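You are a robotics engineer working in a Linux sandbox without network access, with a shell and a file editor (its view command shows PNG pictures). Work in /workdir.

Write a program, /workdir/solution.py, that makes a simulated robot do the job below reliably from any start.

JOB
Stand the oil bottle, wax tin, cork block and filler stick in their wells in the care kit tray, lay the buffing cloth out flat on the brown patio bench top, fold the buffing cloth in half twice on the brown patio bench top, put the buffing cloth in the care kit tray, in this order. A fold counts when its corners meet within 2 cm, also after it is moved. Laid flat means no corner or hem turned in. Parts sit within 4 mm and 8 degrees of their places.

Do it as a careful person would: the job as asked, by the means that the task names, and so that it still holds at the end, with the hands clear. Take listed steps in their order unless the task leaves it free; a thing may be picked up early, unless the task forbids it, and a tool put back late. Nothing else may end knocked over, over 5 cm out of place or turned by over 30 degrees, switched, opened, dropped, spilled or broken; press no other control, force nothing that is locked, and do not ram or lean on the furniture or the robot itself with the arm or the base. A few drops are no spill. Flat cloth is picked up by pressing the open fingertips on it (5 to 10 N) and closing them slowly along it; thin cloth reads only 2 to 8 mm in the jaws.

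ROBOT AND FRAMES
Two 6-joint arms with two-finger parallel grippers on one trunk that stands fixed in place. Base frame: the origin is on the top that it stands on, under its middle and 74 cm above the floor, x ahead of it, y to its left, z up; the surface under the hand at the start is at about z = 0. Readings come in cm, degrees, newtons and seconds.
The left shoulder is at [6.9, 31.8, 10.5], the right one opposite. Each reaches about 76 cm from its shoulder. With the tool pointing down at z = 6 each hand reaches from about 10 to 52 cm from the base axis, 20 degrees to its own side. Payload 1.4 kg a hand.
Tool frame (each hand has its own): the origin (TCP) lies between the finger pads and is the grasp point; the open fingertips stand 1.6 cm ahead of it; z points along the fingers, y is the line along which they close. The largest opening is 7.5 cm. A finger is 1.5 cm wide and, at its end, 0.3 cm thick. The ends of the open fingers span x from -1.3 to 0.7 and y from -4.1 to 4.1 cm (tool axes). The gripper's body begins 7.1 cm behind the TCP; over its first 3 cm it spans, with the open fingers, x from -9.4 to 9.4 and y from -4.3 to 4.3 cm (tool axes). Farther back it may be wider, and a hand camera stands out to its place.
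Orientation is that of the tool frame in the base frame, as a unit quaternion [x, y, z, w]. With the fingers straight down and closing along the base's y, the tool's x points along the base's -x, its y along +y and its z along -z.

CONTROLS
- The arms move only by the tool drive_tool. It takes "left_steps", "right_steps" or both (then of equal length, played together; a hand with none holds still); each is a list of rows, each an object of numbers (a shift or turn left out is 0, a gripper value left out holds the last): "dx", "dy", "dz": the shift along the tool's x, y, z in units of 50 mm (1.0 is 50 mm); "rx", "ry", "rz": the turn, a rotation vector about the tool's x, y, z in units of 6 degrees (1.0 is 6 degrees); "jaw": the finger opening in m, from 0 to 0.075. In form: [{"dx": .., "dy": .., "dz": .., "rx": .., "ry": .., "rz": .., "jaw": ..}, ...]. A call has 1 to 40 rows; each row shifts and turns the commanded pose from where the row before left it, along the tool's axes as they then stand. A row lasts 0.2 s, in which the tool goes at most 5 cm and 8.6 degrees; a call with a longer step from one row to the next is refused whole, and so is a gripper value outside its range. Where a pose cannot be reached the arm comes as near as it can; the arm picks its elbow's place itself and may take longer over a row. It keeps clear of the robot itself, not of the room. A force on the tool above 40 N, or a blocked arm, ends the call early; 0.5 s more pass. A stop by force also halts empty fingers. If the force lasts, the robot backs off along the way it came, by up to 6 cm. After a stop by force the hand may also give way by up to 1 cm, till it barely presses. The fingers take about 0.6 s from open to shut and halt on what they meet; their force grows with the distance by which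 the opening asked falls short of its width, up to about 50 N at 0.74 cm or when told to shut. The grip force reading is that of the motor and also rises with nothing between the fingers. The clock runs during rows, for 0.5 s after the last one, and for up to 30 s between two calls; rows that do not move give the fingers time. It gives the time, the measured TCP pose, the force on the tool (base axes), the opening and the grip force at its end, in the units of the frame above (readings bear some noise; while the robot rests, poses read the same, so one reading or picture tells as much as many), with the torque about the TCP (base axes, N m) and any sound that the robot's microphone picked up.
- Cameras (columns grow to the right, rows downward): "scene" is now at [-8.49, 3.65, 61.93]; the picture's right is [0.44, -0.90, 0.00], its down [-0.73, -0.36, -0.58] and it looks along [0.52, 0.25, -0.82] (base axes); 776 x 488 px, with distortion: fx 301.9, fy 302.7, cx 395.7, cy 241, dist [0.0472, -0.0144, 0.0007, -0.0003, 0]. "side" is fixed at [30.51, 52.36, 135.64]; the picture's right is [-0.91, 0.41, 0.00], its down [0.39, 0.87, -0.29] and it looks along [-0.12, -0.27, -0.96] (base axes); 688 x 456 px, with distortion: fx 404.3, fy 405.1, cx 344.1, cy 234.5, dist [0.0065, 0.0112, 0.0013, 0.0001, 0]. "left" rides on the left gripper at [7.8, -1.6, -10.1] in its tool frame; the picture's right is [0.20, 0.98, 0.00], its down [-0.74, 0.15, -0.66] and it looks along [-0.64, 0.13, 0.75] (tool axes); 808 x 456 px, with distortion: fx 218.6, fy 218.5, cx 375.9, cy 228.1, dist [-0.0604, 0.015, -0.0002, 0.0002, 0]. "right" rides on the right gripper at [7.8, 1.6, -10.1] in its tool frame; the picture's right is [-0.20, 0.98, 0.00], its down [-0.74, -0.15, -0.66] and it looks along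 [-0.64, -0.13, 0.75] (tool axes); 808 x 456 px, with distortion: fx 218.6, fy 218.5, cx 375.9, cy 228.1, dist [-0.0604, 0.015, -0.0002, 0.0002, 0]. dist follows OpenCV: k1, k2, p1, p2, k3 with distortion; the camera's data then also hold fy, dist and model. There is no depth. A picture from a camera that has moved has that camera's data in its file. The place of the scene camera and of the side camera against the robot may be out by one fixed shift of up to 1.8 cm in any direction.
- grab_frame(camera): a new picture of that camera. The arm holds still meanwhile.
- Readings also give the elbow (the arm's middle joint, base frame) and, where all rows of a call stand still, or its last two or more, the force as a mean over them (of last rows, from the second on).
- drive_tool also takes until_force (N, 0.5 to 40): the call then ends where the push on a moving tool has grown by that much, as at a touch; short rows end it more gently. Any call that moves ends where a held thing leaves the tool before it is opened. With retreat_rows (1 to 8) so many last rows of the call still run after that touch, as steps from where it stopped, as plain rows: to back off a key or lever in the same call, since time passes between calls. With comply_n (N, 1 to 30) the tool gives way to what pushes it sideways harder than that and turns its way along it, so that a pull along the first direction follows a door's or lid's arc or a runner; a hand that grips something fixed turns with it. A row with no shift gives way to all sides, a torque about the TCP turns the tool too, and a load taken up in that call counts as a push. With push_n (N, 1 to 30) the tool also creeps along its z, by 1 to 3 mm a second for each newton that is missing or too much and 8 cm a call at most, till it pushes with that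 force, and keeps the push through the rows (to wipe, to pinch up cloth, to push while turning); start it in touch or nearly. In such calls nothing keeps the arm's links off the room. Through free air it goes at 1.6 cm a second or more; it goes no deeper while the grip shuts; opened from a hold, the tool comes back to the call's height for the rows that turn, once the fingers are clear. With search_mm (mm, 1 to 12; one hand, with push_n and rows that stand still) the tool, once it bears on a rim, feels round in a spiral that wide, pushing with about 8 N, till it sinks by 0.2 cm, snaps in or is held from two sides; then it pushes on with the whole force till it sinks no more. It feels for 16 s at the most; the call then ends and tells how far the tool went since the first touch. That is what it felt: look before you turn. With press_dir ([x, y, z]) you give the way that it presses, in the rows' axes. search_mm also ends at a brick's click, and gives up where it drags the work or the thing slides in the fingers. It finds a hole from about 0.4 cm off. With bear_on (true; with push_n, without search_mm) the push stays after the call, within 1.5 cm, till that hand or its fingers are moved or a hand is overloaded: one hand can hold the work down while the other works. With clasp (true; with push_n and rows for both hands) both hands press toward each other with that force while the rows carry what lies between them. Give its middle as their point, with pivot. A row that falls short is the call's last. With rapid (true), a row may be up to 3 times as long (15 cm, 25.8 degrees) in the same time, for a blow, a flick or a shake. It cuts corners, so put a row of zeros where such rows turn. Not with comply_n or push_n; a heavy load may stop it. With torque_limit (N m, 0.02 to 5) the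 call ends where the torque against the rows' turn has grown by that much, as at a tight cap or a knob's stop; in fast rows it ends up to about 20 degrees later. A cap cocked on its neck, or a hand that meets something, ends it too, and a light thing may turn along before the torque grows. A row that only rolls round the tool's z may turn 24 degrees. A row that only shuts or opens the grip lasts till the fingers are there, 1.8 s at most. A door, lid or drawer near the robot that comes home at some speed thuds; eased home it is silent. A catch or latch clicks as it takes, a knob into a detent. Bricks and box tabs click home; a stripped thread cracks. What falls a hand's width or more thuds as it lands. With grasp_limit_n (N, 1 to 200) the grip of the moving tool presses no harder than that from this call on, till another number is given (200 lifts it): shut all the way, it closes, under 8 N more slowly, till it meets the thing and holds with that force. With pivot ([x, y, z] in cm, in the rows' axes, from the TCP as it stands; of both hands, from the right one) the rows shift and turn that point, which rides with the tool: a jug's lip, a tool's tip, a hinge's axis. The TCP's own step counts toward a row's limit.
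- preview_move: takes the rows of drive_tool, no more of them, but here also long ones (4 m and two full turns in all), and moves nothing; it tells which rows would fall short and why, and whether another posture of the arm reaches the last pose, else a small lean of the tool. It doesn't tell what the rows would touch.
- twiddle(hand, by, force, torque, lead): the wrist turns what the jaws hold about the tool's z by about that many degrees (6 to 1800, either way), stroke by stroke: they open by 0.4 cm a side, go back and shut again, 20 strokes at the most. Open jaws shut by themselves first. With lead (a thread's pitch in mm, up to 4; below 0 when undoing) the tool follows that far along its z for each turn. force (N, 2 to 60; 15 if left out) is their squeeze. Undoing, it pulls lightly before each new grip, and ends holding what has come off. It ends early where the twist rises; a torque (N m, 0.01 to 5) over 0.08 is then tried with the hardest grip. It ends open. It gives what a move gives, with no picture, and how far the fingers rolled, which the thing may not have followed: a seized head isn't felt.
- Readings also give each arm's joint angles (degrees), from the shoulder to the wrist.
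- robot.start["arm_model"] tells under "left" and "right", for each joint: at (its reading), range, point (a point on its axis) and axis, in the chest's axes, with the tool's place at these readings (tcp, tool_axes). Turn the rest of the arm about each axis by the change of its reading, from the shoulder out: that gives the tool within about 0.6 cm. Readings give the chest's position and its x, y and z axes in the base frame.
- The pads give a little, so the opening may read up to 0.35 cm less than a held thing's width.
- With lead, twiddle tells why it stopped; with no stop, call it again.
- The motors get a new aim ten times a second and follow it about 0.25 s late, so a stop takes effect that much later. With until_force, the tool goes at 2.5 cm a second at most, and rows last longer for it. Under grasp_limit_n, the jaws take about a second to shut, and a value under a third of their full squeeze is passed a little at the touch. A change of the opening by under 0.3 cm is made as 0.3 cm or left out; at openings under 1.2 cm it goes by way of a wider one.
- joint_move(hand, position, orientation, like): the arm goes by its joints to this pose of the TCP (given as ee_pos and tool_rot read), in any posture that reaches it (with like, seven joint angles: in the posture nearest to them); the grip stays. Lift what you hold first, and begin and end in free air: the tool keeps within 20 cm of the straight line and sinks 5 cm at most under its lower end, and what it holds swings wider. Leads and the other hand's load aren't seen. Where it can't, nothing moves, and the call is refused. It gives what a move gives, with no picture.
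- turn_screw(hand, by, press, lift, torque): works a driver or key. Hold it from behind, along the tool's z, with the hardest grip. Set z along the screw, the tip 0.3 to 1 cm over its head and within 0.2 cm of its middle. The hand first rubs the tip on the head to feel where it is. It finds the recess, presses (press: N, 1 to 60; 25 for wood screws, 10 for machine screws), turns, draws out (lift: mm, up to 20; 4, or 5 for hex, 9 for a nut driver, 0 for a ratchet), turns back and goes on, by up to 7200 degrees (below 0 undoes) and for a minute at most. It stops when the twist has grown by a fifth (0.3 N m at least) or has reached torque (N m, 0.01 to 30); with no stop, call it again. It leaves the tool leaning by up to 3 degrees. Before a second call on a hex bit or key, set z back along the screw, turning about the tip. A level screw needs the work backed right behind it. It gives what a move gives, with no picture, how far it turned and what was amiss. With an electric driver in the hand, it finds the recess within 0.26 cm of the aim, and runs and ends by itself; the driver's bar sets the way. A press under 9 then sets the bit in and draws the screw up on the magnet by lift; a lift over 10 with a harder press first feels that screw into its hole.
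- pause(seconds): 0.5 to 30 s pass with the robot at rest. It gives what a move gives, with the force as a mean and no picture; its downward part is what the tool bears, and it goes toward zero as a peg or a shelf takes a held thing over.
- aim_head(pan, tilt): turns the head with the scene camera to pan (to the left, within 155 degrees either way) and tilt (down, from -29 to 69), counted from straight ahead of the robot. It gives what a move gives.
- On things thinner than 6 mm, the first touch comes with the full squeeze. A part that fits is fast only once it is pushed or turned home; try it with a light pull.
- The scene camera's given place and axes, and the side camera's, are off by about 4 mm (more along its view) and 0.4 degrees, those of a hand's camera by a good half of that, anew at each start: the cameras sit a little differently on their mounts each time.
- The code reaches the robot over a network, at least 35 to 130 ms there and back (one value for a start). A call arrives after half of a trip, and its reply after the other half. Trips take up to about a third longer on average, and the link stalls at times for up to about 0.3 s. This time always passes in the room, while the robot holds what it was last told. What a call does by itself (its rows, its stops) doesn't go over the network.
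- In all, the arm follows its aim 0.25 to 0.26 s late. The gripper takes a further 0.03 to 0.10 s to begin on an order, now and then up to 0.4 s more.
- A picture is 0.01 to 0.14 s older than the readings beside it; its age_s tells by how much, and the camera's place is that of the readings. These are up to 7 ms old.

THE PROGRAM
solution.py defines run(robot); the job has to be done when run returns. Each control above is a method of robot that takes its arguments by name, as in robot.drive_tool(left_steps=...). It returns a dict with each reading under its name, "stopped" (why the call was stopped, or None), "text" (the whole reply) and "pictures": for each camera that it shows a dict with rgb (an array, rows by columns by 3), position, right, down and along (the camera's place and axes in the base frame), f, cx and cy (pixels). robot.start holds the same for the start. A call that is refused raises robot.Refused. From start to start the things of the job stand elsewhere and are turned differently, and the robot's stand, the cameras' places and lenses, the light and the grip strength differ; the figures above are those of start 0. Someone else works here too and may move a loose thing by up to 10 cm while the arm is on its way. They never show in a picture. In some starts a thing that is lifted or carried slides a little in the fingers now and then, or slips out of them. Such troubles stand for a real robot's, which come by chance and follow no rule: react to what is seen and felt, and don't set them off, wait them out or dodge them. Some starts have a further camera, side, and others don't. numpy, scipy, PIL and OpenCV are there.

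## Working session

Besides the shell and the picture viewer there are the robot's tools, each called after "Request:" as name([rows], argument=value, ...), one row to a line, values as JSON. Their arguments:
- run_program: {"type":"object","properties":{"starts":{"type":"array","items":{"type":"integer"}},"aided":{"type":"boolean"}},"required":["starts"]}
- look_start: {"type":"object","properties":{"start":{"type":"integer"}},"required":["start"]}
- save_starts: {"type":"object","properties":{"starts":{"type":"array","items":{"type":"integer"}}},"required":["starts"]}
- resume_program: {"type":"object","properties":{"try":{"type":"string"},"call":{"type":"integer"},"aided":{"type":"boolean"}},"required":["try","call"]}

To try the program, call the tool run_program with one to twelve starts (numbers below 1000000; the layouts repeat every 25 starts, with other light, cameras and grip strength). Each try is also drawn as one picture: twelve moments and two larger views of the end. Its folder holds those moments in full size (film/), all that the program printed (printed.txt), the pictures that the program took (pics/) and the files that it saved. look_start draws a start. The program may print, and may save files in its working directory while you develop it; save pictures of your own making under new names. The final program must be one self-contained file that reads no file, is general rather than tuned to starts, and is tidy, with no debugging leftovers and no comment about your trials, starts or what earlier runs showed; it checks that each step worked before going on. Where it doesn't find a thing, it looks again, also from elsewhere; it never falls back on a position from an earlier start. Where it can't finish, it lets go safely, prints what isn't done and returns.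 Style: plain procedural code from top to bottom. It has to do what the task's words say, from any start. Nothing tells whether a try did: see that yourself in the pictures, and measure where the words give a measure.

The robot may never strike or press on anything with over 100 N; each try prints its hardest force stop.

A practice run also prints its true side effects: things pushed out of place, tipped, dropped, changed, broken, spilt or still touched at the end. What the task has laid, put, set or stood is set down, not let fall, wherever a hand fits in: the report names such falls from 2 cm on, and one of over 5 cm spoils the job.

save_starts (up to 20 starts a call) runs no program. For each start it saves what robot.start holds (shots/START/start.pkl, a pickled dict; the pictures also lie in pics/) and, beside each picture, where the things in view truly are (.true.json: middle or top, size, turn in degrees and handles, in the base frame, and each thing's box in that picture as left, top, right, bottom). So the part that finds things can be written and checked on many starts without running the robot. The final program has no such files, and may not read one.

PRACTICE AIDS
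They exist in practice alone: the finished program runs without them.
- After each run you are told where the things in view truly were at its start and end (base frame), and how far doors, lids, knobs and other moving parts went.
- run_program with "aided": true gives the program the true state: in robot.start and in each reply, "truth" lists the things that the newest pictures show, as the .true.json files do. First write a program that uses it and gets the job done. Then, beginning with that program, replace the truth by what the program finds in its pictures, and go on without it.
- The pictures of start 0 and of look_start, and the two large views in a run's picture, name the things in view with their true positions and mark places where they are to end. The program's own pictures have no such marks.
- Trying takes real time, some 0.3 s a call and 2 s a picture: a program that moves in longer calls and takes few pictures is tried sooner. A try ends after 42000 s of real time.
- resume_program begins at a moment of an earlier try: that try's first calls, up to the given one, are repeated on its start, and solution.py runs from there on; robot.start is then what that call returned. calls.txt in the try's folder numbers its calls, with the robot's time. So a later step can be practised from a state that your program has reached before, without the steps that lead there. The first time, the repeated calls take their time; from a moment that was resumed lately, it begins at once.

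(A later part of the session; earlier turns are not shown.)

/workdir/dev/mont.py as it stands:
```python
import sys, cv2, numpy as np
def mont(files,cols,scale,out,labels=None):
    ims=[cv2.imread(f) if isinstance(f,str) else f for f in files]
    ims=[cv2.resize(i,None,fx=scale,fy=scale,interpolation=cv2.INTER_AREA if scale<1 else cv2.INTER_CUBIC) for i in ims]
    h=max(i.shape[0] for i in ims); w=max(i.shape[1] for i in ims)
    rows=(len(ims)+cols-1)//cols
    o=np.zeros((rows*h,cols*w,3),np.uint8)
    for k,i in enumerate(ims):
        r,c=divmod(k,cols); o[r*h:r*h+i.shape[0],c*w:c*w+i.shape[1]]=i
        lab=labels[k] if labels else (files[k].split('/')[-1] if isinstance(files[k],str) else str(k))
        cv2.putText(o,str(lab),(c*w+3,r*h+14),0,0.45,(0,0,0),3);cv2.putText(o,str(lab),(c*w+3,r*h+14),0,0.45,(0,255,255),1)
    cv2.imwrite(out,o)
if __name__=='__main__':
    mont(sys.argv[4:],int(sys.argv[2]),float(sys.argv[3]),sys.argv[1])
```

```bash
cd /workdir/dev && for s in 217 212 214 215 219; do echo == $s; grep "^#\|stagger\|true\|in bay\|overhang\|excess\|arch\|TROUBLE\|SHORT" ../runs/217_start$s/log.txt | cut -c1-200 | tail -48; done
```

```text
== 217
SHORT ["left hand out of reach, approached as far as the arm can: row 1 (row 1: the arm can't take that pose from this posture; short by 0.0 cm and 3.0 degrees)"] [[38.0, -6.0, 3.0], [49.0, -31.0, 2.0
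TROUBLE left hand out of reach, approached as far as the arm can: row 1 (row 1: the arm can't take that pose from this posture; short by 0.0 cm and 3.0 degrees)
TROUBLE a hand didn't get to its place
TROUBLE the cloth isn't held by its middle
  arch [ 0.76 -0.32  0.09] 0.7
# open   B [ 58.5 -29.5   0.1] rel [0.1 0.  0.6] [-33.4   1.3   0.4] [-33.3   1.1   0. ] MAX 33.5 | held-tip [-6.   0.8 -1.9] [-5.9  0.6 -2.3] z 2.4 w [4.69, 4.48] 
# in     B [ 58.5 -29.5   0.1] rel [0.1 0.  0.6] [-33.1   1.6   0.2] [-33.    1.4   0. ] MAX 33.2 | held-tip [-6.4 -1.3 -2.1] [-6.3 -1.5 -2.3] z 2.4 w [4.39, 4.48] 
  excess 4.84
# deep   B [ 57.3 -30.1   0.1] rel [0.1 0.  0.6] [-35.1   5.5   0.1] [-34.9   5.2   0. ] MAX 35.6 | held-tip [-4.9 -0.2 -2.3] [-4.7 -0.5 -2.4] z 2.5 w [4.67, 4.52] 
  overhang 3.77
# shut   B [ 57.1 -30.2   0.1] rel [-0.1 -0.1  0.6] [-35.1   5.9   1.1] [-34.6   5.1   0. ] MAX 35.6 | held-tip [-4.3 -0.4 -0.6] [-3.8 -1.2 -1.7] z 1.8 w [4.65, 0.17] 
# lshut  B [ 56.8 -29.6   0.1] rel [-0.2 -0.1  0.6] [-34.9   5.7   2.3] [-34.9   5.    0. ] MAX 35.4 | held-tip [-4.3 -0.1  0.7] [-4.3 -0.8 -1.6] z 1.7 w [0.19, 0.17] 
# arc    B [ 54.5 -30.    0.1] rel [-0.2 -0.1  0.6] [-16.5   6.7  15.4] [-29.7  15.    0. ] MAX 33.3 | held-tip [1.5 0.8 4.3] [-11.7   9.1 -11.1] z 11.2 w [0.19, 0.17] 
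# arc    B [ 54.5 -30.    0.1] rel [-0.2 -0.1  0.6] [-2.8  4.6  8.8] [-18.4  18.8   0.1] MAX 26.3 | held-tip [4.1 0.3 2.5] [-11.5  14.5  -6.2] z 6.4 w [0.19, 0.17] 
# arc    B [ 54.5 -30.    0.1] rel [-0.2 -0.1  0.6] [0.9 4.6 3.7] [-16.9  18.8   0. ] MAX 25.3 | held-tip [4.3 0.6 1.9] [-13.5  14.8  -1.8] z 1.9 w [0.19, 0.17] 
# swept  B [ 54.2 -30.5   0.1] rel [-0.2 -0.1  0.5] [1.1 3.5 3.5] [-13.2  21.    0.1] MAX 24.8 | held-tip [ 4.2 -1.   1.7] [-10.1  16.5  -1.7] z 1.9 w [1.6, 0.17] 
# end    B [ 54.2 -30.5   0.1] rel [-0.2 -0.1  0.6] [1.3 1.6 1. ] [-13.2  21.    0.1] MAX 24.8 | held-tip [ 4.8  3.1 -5.9] [-9.7 22.5 -6.8] z 7.0 w [1.6, 1.37] 
  in bay 0.0 [  9.14 -47.54   0.  ] [ 30.48 -25.42   0.  ] length 18.3
  in bay 0.0 [ -6.42 -52.89   0.  ] [ 17.32 -29.33   0.  ] length 18.2
  in bay 0.0 [ -7.01 -52.27   0.  ] [ 15.92 -29.14   0.  ] length 18.2
  in bay 0.0 [ -7.19 -52.06   0.  ] [ 15.32 -29.13   0.  ] length 18.3
  in bay 0.0 [ -7.4  -51.84   0.  ] [ 13.91 -29.54   0.  ] length 18.3
  stagger -1 [0.8 0. ]
  true [12.2 21.5  0.2] [-0.2  0.2  0.6] [ 2.1 -0.8  0.9] dy 22.3 dx 12.4 MAX 24.7
  stagger 1 [0.  1.7]
  true [12.2 21.5  0.2] [-0.2  0.2  0.6] [ 2.1 -0.8  0.9] dy 22.3 dx 12.4 MAX 24.7
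  in bay 1.0 [-9.67 -8.87  0.  ] [9.78 9.98 0.  ] length 18.5
  stagger 1 [0.  0.8]
  true [17.1 17.6  0.1] [-0.1  0.   0.6] [ 0.8 -1.3  1.1] dy 18.9 dx 17.2 MAX 25.0
== 212
TROUBLE the fold has come out askew
TROUBLE stopped in row 2 (left hand): the force on the tool passed its limit at 51 N (the readings are from after the stop); the commanded pose is now the measured one
  arch [ 0.03 -1.12  0.04] 0.7
# open   B [ 57.  -29.6   0.1] rel [-0.1  0.2  0.2] [-33.2   3.5   0.2] [-33.4   4.    0.2] MAX 33.6 | held-tip [-5.9  1.1 -2.1] [-6.1  1.6 -2.1] z 2.4 w [4.42, 4.5] 
# in     B [ 57.  -29.7   0.1] rel [-0.1  0.2  0.2] [-33.2   3.6   0.2] [-33.4   4.1   0.3] MAX 33.7 | held-tip [-5.6 -1.8 -2.1] [-5.8 -1.3 -2. ] z 2.4 w [4.42, 4.53] 
  excess 3.44
# deep   B [ 57.  -29.7   0.1] rel [-0.1  0.2  0.2] [-34.    3.7   0.2] [-34.4   4.3   0.4] MAX 34.7 | held-tip [-3.6 -2.6 -2.1] [-4.  -2.  -1.9] z 2.4 w [4.75, 4.53] 
  overhang 2.66
# shut   B [ 56.9 -29.7   0.1] rel [-0.1  0.2  0.2] [-34.2   4.5   1.2] [-34.5   4.9   1.7] MAX 34.9 | held-tip [-2.9 -2.1 -0.1] [-3.2 -1.7  0.4] z 1.4 w [4.7, 0.25] 
# lshut  B [ 56.8 -29.7   0.1] rel [-0.1  0.3  0.2] [-34.3   5.    1.6] [-34.5   5.2   1.7] MAX 34.9 | held-tip [-3.1 -1.7  0.3] [-3.3 -1.5  0.4] z 1.4 w [0.2, 0.25] 
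# arc    B [ 53.8 -30.6   0.1] rel [-0.1  0.2  0.2] [-19.5   6.   15.1] [-18.5   5.8  15.1] MAX 25.4 | held-tip [-1.6 -0.7  4.2] [-0.6 -0.9  4.2] z 11.0 w [0.2, 0.25] 
# arc    B [ 53.8 -30.6   0.1] rel [-0.1  0.2  0.2] [-4.2  3.7 10.6] [-4.2  3.3 10.3] MAX 12.0 | held-tip [ 2.5 -0.1  4.2] [ 2.5 -0.5  3.9] z 6.5 w [0.2, 0.25] 
# arc    B [ 53.8 -30.6   0.1] rel [-0.1  0.2  0.2] [-0.1  3.2  5.4] [-0.1  2.8  5.1] MAX 6.3 | held-tip [3.  0.1 3.9] [ 3.  -0.3  3.6] z 1.6 w [0.2, 0.25] 
# swept  B [ 53.8 -30.6   0.1] rel [-0.1  0.2  0.2] [0.  3.2 5.3] [-0.1  2.8  5. ] MAX 6.2 | held-tip [3.1 0.1 3.8] [ 3.  -0.3  3.5] z 1.6 w [1.6, 0.25] 
# end    B [ 53.8 -30.6   0.1] rel [-0.1  0.1  0.2] [1.  0.1 0.6] [ 1.2 -0.2  0.5] MAX 1.4 | held-tip [ 4.3  2.8 -6.4] [ 4.5  2.5 -6.5] z 7.1 w [1.6, 1.45] 
  in bay 0.0 [ 13.81 -43.04   0.  ] [ 33.8  -23.44   0.  ] length 18.3
  in bay 0.0 [ -5.6  -50.25   0.  ] [ 16.81 -27.44   0.  ] length 17.8
  in bay 0.0 [ -6.   -48.05   0.  ] [ 12.8  -29.84   0.  ] length 17.7
  stagger -1 [0.2 0. ]
  true [0.1 0.1 0.2] [-0.1 -1.2  0.5] [-0.3 -0.8  0.6] dy 1.3 dx 0.4 MAX 1.3
  stagger 1 [0.3 0. ]
  true [0.1 0.1 0.2] [-0.1 -1.2  0.5] [-0.3 -0.8  0.6] dy 1.3 dx 0.4 MAX 1.3
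  in bay 1.0 [-10.41 -11.45   0.  ] [10.38  9.54  0.  ] length 18.2
  stagger 1 [0.4 0. ]
  true [ 0.  -0.1  0.1] [-0.8 -1.4  0.5] [-0.7 -1.1  0.7] dy 1.4 dx 0.8 MAX 1.7
== 214
  arch [ 0.19 -0.57  0.05] 0.68
# open   B [ 58.4 -29.5   0.1] rel [-0.6  1.   0.4] [-33.2   1.4   0.1] [-33.1   1.2   0. ] MAX 33.2 | held-tip [-6.2  0.9 -2.2] [-6.1  0.7 -2.3] z 2.4 w [4.52, 4.48] 
# in     B [ 58.  -29.9   0.1] rel [-0.7  1.   0.4] [-32.8   1.8   0.1] [-32.6   1.6   0. ] MAX 32.8 | held-tip [-6.  -2.1 -2.2] [-5.8 -2.3 -2.3] z 2.4 w [4.52, 4.46] 
  excess 4.31
# deep   B [ 57.7 -30.    0.1] rel [-0.6  1.   0.4] [-34.4   2.9   0.1] [-34.1   2.7   0. ] MAX 34.5 | held-tip [-4.7 -2.2 -2.2] [-4.4 -2.4 -2.3] z 2.4 w [4.5, 4.46] 
  overhang 3.06
# shut   B [ 57.7 -30.    0.1] rel [-0.6  1.   0.4] [-34.9   4.1   2.6] [-35.1   3.5   0.9] MAX 35.3 | held-tip [-3.7 -1.3  1.6] [-3.9 -1.9 -0.1] z 1.1 w [4.48, 0.24] 
# lshut  B [ 57.2 -29.4   0.1] rel [-0.7  1.   0.4] [-34.6   3.7   2.1] [-34.8   3.6   1.5] MAX 35.0 | held-tip [-3.8 -1.2  1.2] [-4.  -1.3  0.6] z 1.0 w [0.28, 0.24] 
# arc    B [ 53.8 -30.3   0.1] rel [-0.7  0.9  0.4] [-16.9   5.1  15.3] [-20.2   4.7  12.5] MAX 24.2 | held-tip [ 0.2 -0.8  4.7] [-3.1 -1.2  1.9] z 10.7 w [0.26, 0.24] 
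# arc    B [ 53.8 -30.3   0.1] rel [-0.7  0.9  0.4] [-3.3  2.8  8.8] [-6.2  4.2 10.9] MAX 13.2 | held-tip [ 3.5 -0.8  2.6] [0.6 0.6 4.7] z 6.3 w [0.26, 0.24] 
# arc    B [ 54.4 -30.2   0.1] rel [-0.6  1.   0.4] [0.7 2.1 3.4] [-1.5  3.8  5.6] MAX 6.9 | held-tip [ 3.6 -0.8  2.3] [1.4 0.9 4.5] z 1.2 w [0.26, 0.24] 
# swept  B [ 54.2 -30.8   0.1] rel [-0.5  1.   0.4] [0.5 3.3 4.3] [0.9 3.9 4.5] MAX 6.0 | held-tip [ 3.1 -0.2  3.2] [3.5 0.4 3.4] z 1.2 w [1.56, 0.24] 
# end    B [ 54.3 -30.9   0.1] rel [-0.3  0.6  0.3] [1.2 0.6 1.8] [1.6 1.2 2. ] MAX 2.8 | held-tip [ 3.8  3.  -4.8] [ 4.2  3.6 -4.6] z 6.7 w [1.56, 1.44] 
  in bay 0.0 [  9.41 -48.04   0.  ] [ 29.24 -28.8    0.  ] length 18.7
  in bay 0.0 [ -9.99 -50.79   0.  ] [ 10.44 -30.76   0.  ] length 17.9
  in bay 0.0 [ -9.79 -50.59   0.  ] [  9.44 -31.76   0.  ] length 17.9
  stagger -1 [1. 0.]
  true [0.5 0.3 0.2] [ 0.5 -1.2  1.6] [ 1.1 -1.5  1.8] dy 1.8 dx 1.1 MAX 2.6
  stagger 1 [0.  0.6]
  true [0.5 0.3 0.2] [ 0.5 -1.2  1.6] [ 1.1 -1.5  1.8] dy 1.8 dx 1.1 MAX 2.6
  in bay 1.0 [ -9.1  -10.19   0.  ] [10.53  9.24  0.  ] length 18.0
  stagger 1 [0.  0.6]
  true [0.4 0.1 0.2] [ 0.1 -1.   1.3] [ 0.7 -1.   1.5] dy 1.1 dx 0.7 MAX 1.9
== 215
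  arch [0.21 0.28 0.32] 0.39
# open   B [ 58.8 -29.9   0.1] rel [-0.7  0.2  0.7] [-33.6   2.3   0.1] [-32.8   1.6   0. ] MAX 33.7 | held-tip [-6.2  1.6 -2.4] [-5.4  0.9 -2.5] z 2.6 w [4.49, 4.42] 
# in     B [ 58.8 -29.9   0.1] rel [-0.7  0.2  0.7] [-33.5   2.3   0.1] [-32.4   1.5   0. ] MAX 33.6 | held-tip [-6.1 -2.5 -2.4] [-5.  -3.3 -2.5] z 2.6 w [4.49, 4.45] 
  excess 3.74
# deep   B [ 58.1 -30.3   0.1] rel [-0.7  0.2  0.7] [-35.3   4.7   1.3] [-34.4   3.9   0.6] MAX 35.6 | held-tip [-5.5 -1.8 -1.3] [-4.6 -2.6 -2. ] z 2.7 w [4.45, 4.45] 
  overhang 3.14
# shut   B [ 57.7 -30.5   0.1] rel [-0.7  0.2  0.7] [-35.    5.9   2.3] [-33.6   4.6   0.6] MAX 35.6 | held-tip [-4.6 -1.2  0.8] [-3.2 -2.5 -0.9] z 1.6 w [4.45, 0.24] 
# lshut  B [ 57.1 -29.9   0.1] rel [-0.7  0.2  0.7] [-34.4   5.3   2.4] [-33.4   4.4   1.2] MAX 34.9 | held-tip [-4.5 -1.3  1. ] [-3.5 -2.2 -0.2] z 1.5 w [0.27, 0.24] 
# arc    B [ 54.5 -30.5   0.1] rel [-0.7  0.3  0.7] [-17.4   5.9  15.1] [-19.1   5.4  14. ] MAX 24.3 | held-tip [-0.3 -0.8  4.2] [-2.  -1.3  3.1] z 11.0 w [0.24, 0.24] 
# arc    B [ 54.5 -30.5   0.1] rel [-0.7  0.2  0.7] [-3.9  3.5  7.1] [-6.1  4.6  9.5] MAX 12.2 | held-tip [ 2.5 -1.5  0.8] [ 0.3 -0.4  3.2] z 6.4 w [0.24, 0.24] 
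# arc    B [ 54.6 -30.7   0.1] rel [-0.7  0.2  0.8] [-0.1  3.8  3.1] [-1.8  4.2  4.5] MAX 6.4 | held-tip [ 2.6 -0.6  1.5] [ 0.9 -0.2  2.9] z 1.7 w [0.24, 0.24] 
# swept  B [ 54.6 -30.7   0.1] rel [-0.7  0.2  0.8] [-0.1  4.   3.1] [-1.3  4.1  4.1] MAX 5.9 | held-tip [ 2.6 -0.5  1.5] [ 1.4 -0.4  2.5] z 1.7 w [1.56, 0.24] 
# end    B [ 54.5 -30.8   0.1] rel [-0.6  0.2  0.4] [0.2 1.9 0.6] [-0.2  2.5  0.7] MAX 2.6 | held-tip [ 3.5  2.9 -6.5] [ 3.1  3.5 -6.4] z 7.2 w [1.56, 1.43] 
  in bay 0.0 [  8.22 -47.53   0.  ] [ 28.25 -28.11   0.  ] length 17.9
  in bay 0.0 [ -7.97 -53.89   0.  ] [ 15.02 -31.5    0.  ] length 17.8
  in bay 0.0 [ -8.16 -51.08   0.  ] [ 10.45 -32.69   0.  ] length 17.7
  stagger -1 [2.4 1.2]
  true [0.  0.6 0.2] [1.3 0.1 0.5] [1.6 0.9 0.6] dy 0.9 dx 1.6 MAX 1.9
  stagger 1 [0.  1.2]
  true [0.  0.6 0.2] [1.3 0.1 0.5] [1.6 0.9 0.6] dy 0.9 dx 1.6 MAX 1.9
TROUBLE the folded cloth's corners don't meet
  arch [ 0.06 -0.13  0.29] 0.6
# open   B [ 58.1 -29.9   0.1] rel [-0.8  0.3  0.2] [-33.8   3.5   0.1] [-33.3   2.5   0. ] MAX 34.0 | held-tip [-7.   2.3 -2.4] [-6.5  1.3 -2.5] z 2.6 w [4.42, 4.52] 
# in     B [ 58.  -30.    0.1] rel [-0.8  0.3  0.2] [-33.8   3.5   0.2] [-33.2   2.5   0. ] MAX 34.0 | held-tip [-6.9 -1.6 -2.3] [-6.3 -2.6 -2.5] z 2.6 w [4.39, 4.52] 
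  excess 4.34
# deep   B [ 57.9 -30.    0.1] rel [-0.7  0.3  0.2] [-35.2   4.1   0. ] [-34.5   3.1   0. ] MAX 35.4 | held-tip [-5.1 -2.2 -2.6] [-4.4 -3.2 -2.6] z 2.7 w [4.69, 4.52] 
  overhang 2.96
# shut   B [ 57.9 -30.    0.1] rel [-0.7  0.3  0.2] [-35.5   4.5   1.3] [-35.1   3.8   1.3] MAX 35.8 | held-tip [-4.2 -2.2 -0.2] [-3.8 -2.9 -0.2] z 1.6 w [4.69, 0.24] 
# lshut  B [ 57.4 -29.6   0.1] rel [-0.8  0.3  0.2] [-35.1   4.3   1.6] [-34.7   3.6   1.6] MAX 35.4 | held-tip [-4.1 -2.   0.1] [-3.7 -2.7  0.1] z 1.6 w [0.24, 0.24] 
# arc    B [ 54.3 -30.7   0.1] rel [-0.8  0.2  0.2] [-18.8   5.8  14.5] [-19.1   5.3  14.5] MAX 24.6 | held-tip [-1.4 -1.2  3.9] [-1.7 -1.7  3.9] z 10.7 w [0.24, 0.24] 
# arc    B [ 54.3 -30.7   0.1] rel [-0.8  0.2  0.2] [-4.5  3.8  9.1] [-4.9  3.7  9.8] MAX 11.6 | held-tip [ 1.6 -0.7  2.8] [ 1.2 -0.8  3.5] z 6.4 w [0.2, 0.24] 
# arc    B [ 54.3 -30.7   0.1] rel [-0.8  0.2  0.2] [-0.6  3.2  4. ] [-0.9  3.2  4.8] MAX 5.8 | held-tip [ 1.9 -0.7  2.3] [ 1.6 -0.7  3.1] z 1.8 w [0.2, 0.24] 
# swept  B [ 54.3 -30.7   0.1] rel [-0.8  0.2  0.2] [-0.5  3.3  3.8] [-0.7  3.2  4.6] MAX 5.6 | held-tip [ 2.  -0.7  2.2] [ 1.8 -0.8  3. ] z 1.7 w [1.63, 0.24] 
# end    B [ 54.3 -30.8   0.1] rel [-0.6  0.2  0.2] [0.  1.5 1.2] [-0.2  1.2  1.3] MAX 1.9 | held-tip [ 3.   3.  -5.8] [ 2.8  2.7 -5.7] z 7.1 w [1.63, 1.46] 
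  in bay 0.0 [  7.87 -47.72   0.  ] [ 27.08 -29.11   0.  ] length 17.7
  in bay 0.0 [ -8.33 -53.3    0.  ] [ 14.47 -31.71   0.  ] length 17.4
  in bay 0.0 [ -8.13 -50.71   0.  ] [ 10.48 -32.7    0.  ] length 17.4
  stagger -1 [1.5 0.9]
  true [0.  0.7 0.2] [1.2 0.1 0.6] [0.9 0.4 0.8] dy 0.7 dx 1.2 MAX 1.4
  stagger 1 [0.4 0.3]
  true [0.  0.7 0.2] [1.2 0.1 0.6] [0.9 0.4 0.8] dy 0.7 dx 1.2 MAX 1.4
  in bay 1.0 [-8.9 -9.3  0. ] [9.31 8.7  0.  ] length 17.7
  stagger 1 [1.1 4.3]
  true [0.1 0.3 0.2] [0.6 0.8 1. ] [ 0.4 -0.2  1. ] dy 1.0 dx 0.6 MAX 1.4
TROUBLE the folded cloth's corners don't meet
== 219
SHORT ["right hand out of reach, approached as far as the arm can: row 1 (row 1: the arm can't take that pose from this posture; short by 0.0 cm and 3.0 degrees)"] [[51.0, -7.0, 2.0], [29.0, -19.0, 2.
TROUBLE right hand out of reach, approached as far as the arm can: row 1 (row 1: the arm can't take that pose from this posture; short by 0.0 cm and 3.0 degrees)
TROUBLE the fingers don't get hold of the cloth
SHORT ["right hand out of reach, approached as far as the arm can: row 1 (row 1: the arm can't take that pose from this posture; short by 0.0 cm and 3.0 degrees)"] [[52.0, -9.0, 2.0], [31.0, -18.0, 2.
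TROUBLE right hand out of reach, approached as far as the arm can: row 1 (row 1: the arm can't take that pose from this posture; short by 0.0 cm and 3.0 degrees)
SHORT ['right hand out of reach, approached as far as the arm can: row 4 (row 4: joint 4 at its end (1 is at the shoulder); short by 0.9 cm and 0.0 degrees)'] [[21.0, -4.0, 35.0], [18.0, -30.0, 36.0]]
TROUBLE right hand out of reach, approached as far as the arm can: row 4 (row 4: joint 4 at its end (1 is at the shoulder); short by 0.9 cm and 0.0 degrees)
TROUBLE stopped in row 2 (left hand): the force on the tool passed its limit at 56 N (the readings are from after the stop); the commanded pose is now the measured one
  arch [-0.13 -0.78  0.18] 0.7
# open   B [ 57.7 -29.4   0.4] rel [-0.4  0.3  0.1] [-32.5   4.7   1.4] [-33.5   3.4  -0.3] MAX 33.7 | held-tip [-4.9  3.2 -0.7] [-5.9  1.9 -2.4] z 2.5 w [4.45, 4.48] 
# in     B [ 57.5 -29.5   0.4] rel [-0.4  0.3  0.1] [-32.3   4.8   1.4] [-33.3   3.5  -0.2] MAX 33.5 | held-tip [-4.9  0.1 -0.7] [-5.9 -1.2 -2.3] z 2.5 w [4.45, 4.52] 
  excess 4.0
# deep   B [ 57.4 -29.6   0.4] rel [-0.4  0.3  0.1] [-34.2   5.5   0.1] [-34.3   3.9  -0.3] MAX 34.6 | held-tip [-4.2 -0.5 -2. ] [-4.3 -2.1 -2.4] z 2.5 w [4.71, 4.48] 
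  overhang 2.24
# shut   B [ 57.2 -29.7   0.4] rel [-0.4  0.3  0.1] [-34.5   5.9   0.4] [-34.6   4.6   0.1] MAX 35.0 | held-tip [-2.8 -0.9 -0.5] [-2.9 -2.2 -0.8] z 1.3 w [4.71, 0.27] 
# lshut  B [ 56.6 -28.7   0.4] rel [-0.5  0.3  0.1] [-34.    5.3   0.3] [-34.5   4.2   0.2] MAX 34.8 | held-tip [-2.7 -0.6 -0.5] [-3.2 -1.7 -0.6] z 1.2 w [0.27, 0.27] 
# arc    B [ 52.9 -29.4   0.4] rel [-0.4  0.3  0.1] [-17.3   5.7  14.1] [-19.9   4.9  12.5] MAX 24.0 | held-tip [-0.5 -0.4  3.8] [-3.1 -1.2  2.2] z 10.7 w [0.27, 0.23] 
# arc    B [ 52.9 -29.4   0.4] rel [-0.4  0.3  0.1] [-4.   3.3  8.5] [-6.8  3.9 10.5] MAX 13.1 | held-tip [ 2.5 -0.2  2.6] [-0.3  0.4  4.6] z 6.3 w [0.27, 0.23] 
# arc    B [ 53.3 -29.2   0.5] rel [-0.5  0.2  0.1] [0.1 2.7 3.7] [-3.3  3.   5.1] MAX 6.8 | held-tip [2.3 0.4 2.8] [-1.1  0.7  4.2] z 1.4 w [0.27, 0.23] 
# swept  B [ 53.3 -29.3   0.5] rel [-0.4  0.3  0. ] [0.5 2.1 2.9] [-1.3  3.6  5.3] MAX 6.5 | held-tip [ 2.7 -0.3  2.1] [0.9 1.2 4.5] z 1.3 w [1.56, 0.23] 
SHORT ['right hand out of reach, approached as far as the arm can: row 1 (row 1: joint 6 at its end (1 is at the shoulder); short by 0.0 cm and 5.0 degrees)'] [[52.0, -13.0, 10.0], [50.0, -27.0, 3.0]]
TROUBLE right hand out of reach, approached as far as the arm can: row 1 (row 1: joint 6 at its end (1 is at the shoulder); short by 0.0 cm and 5.0 degrees)
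```

```bash
cd /workdir/dev && python3 show.py 217_start217 open,in,deep,shut,lshut,arc,swept,end,stag,stow 6
```

```text
(no output)
```

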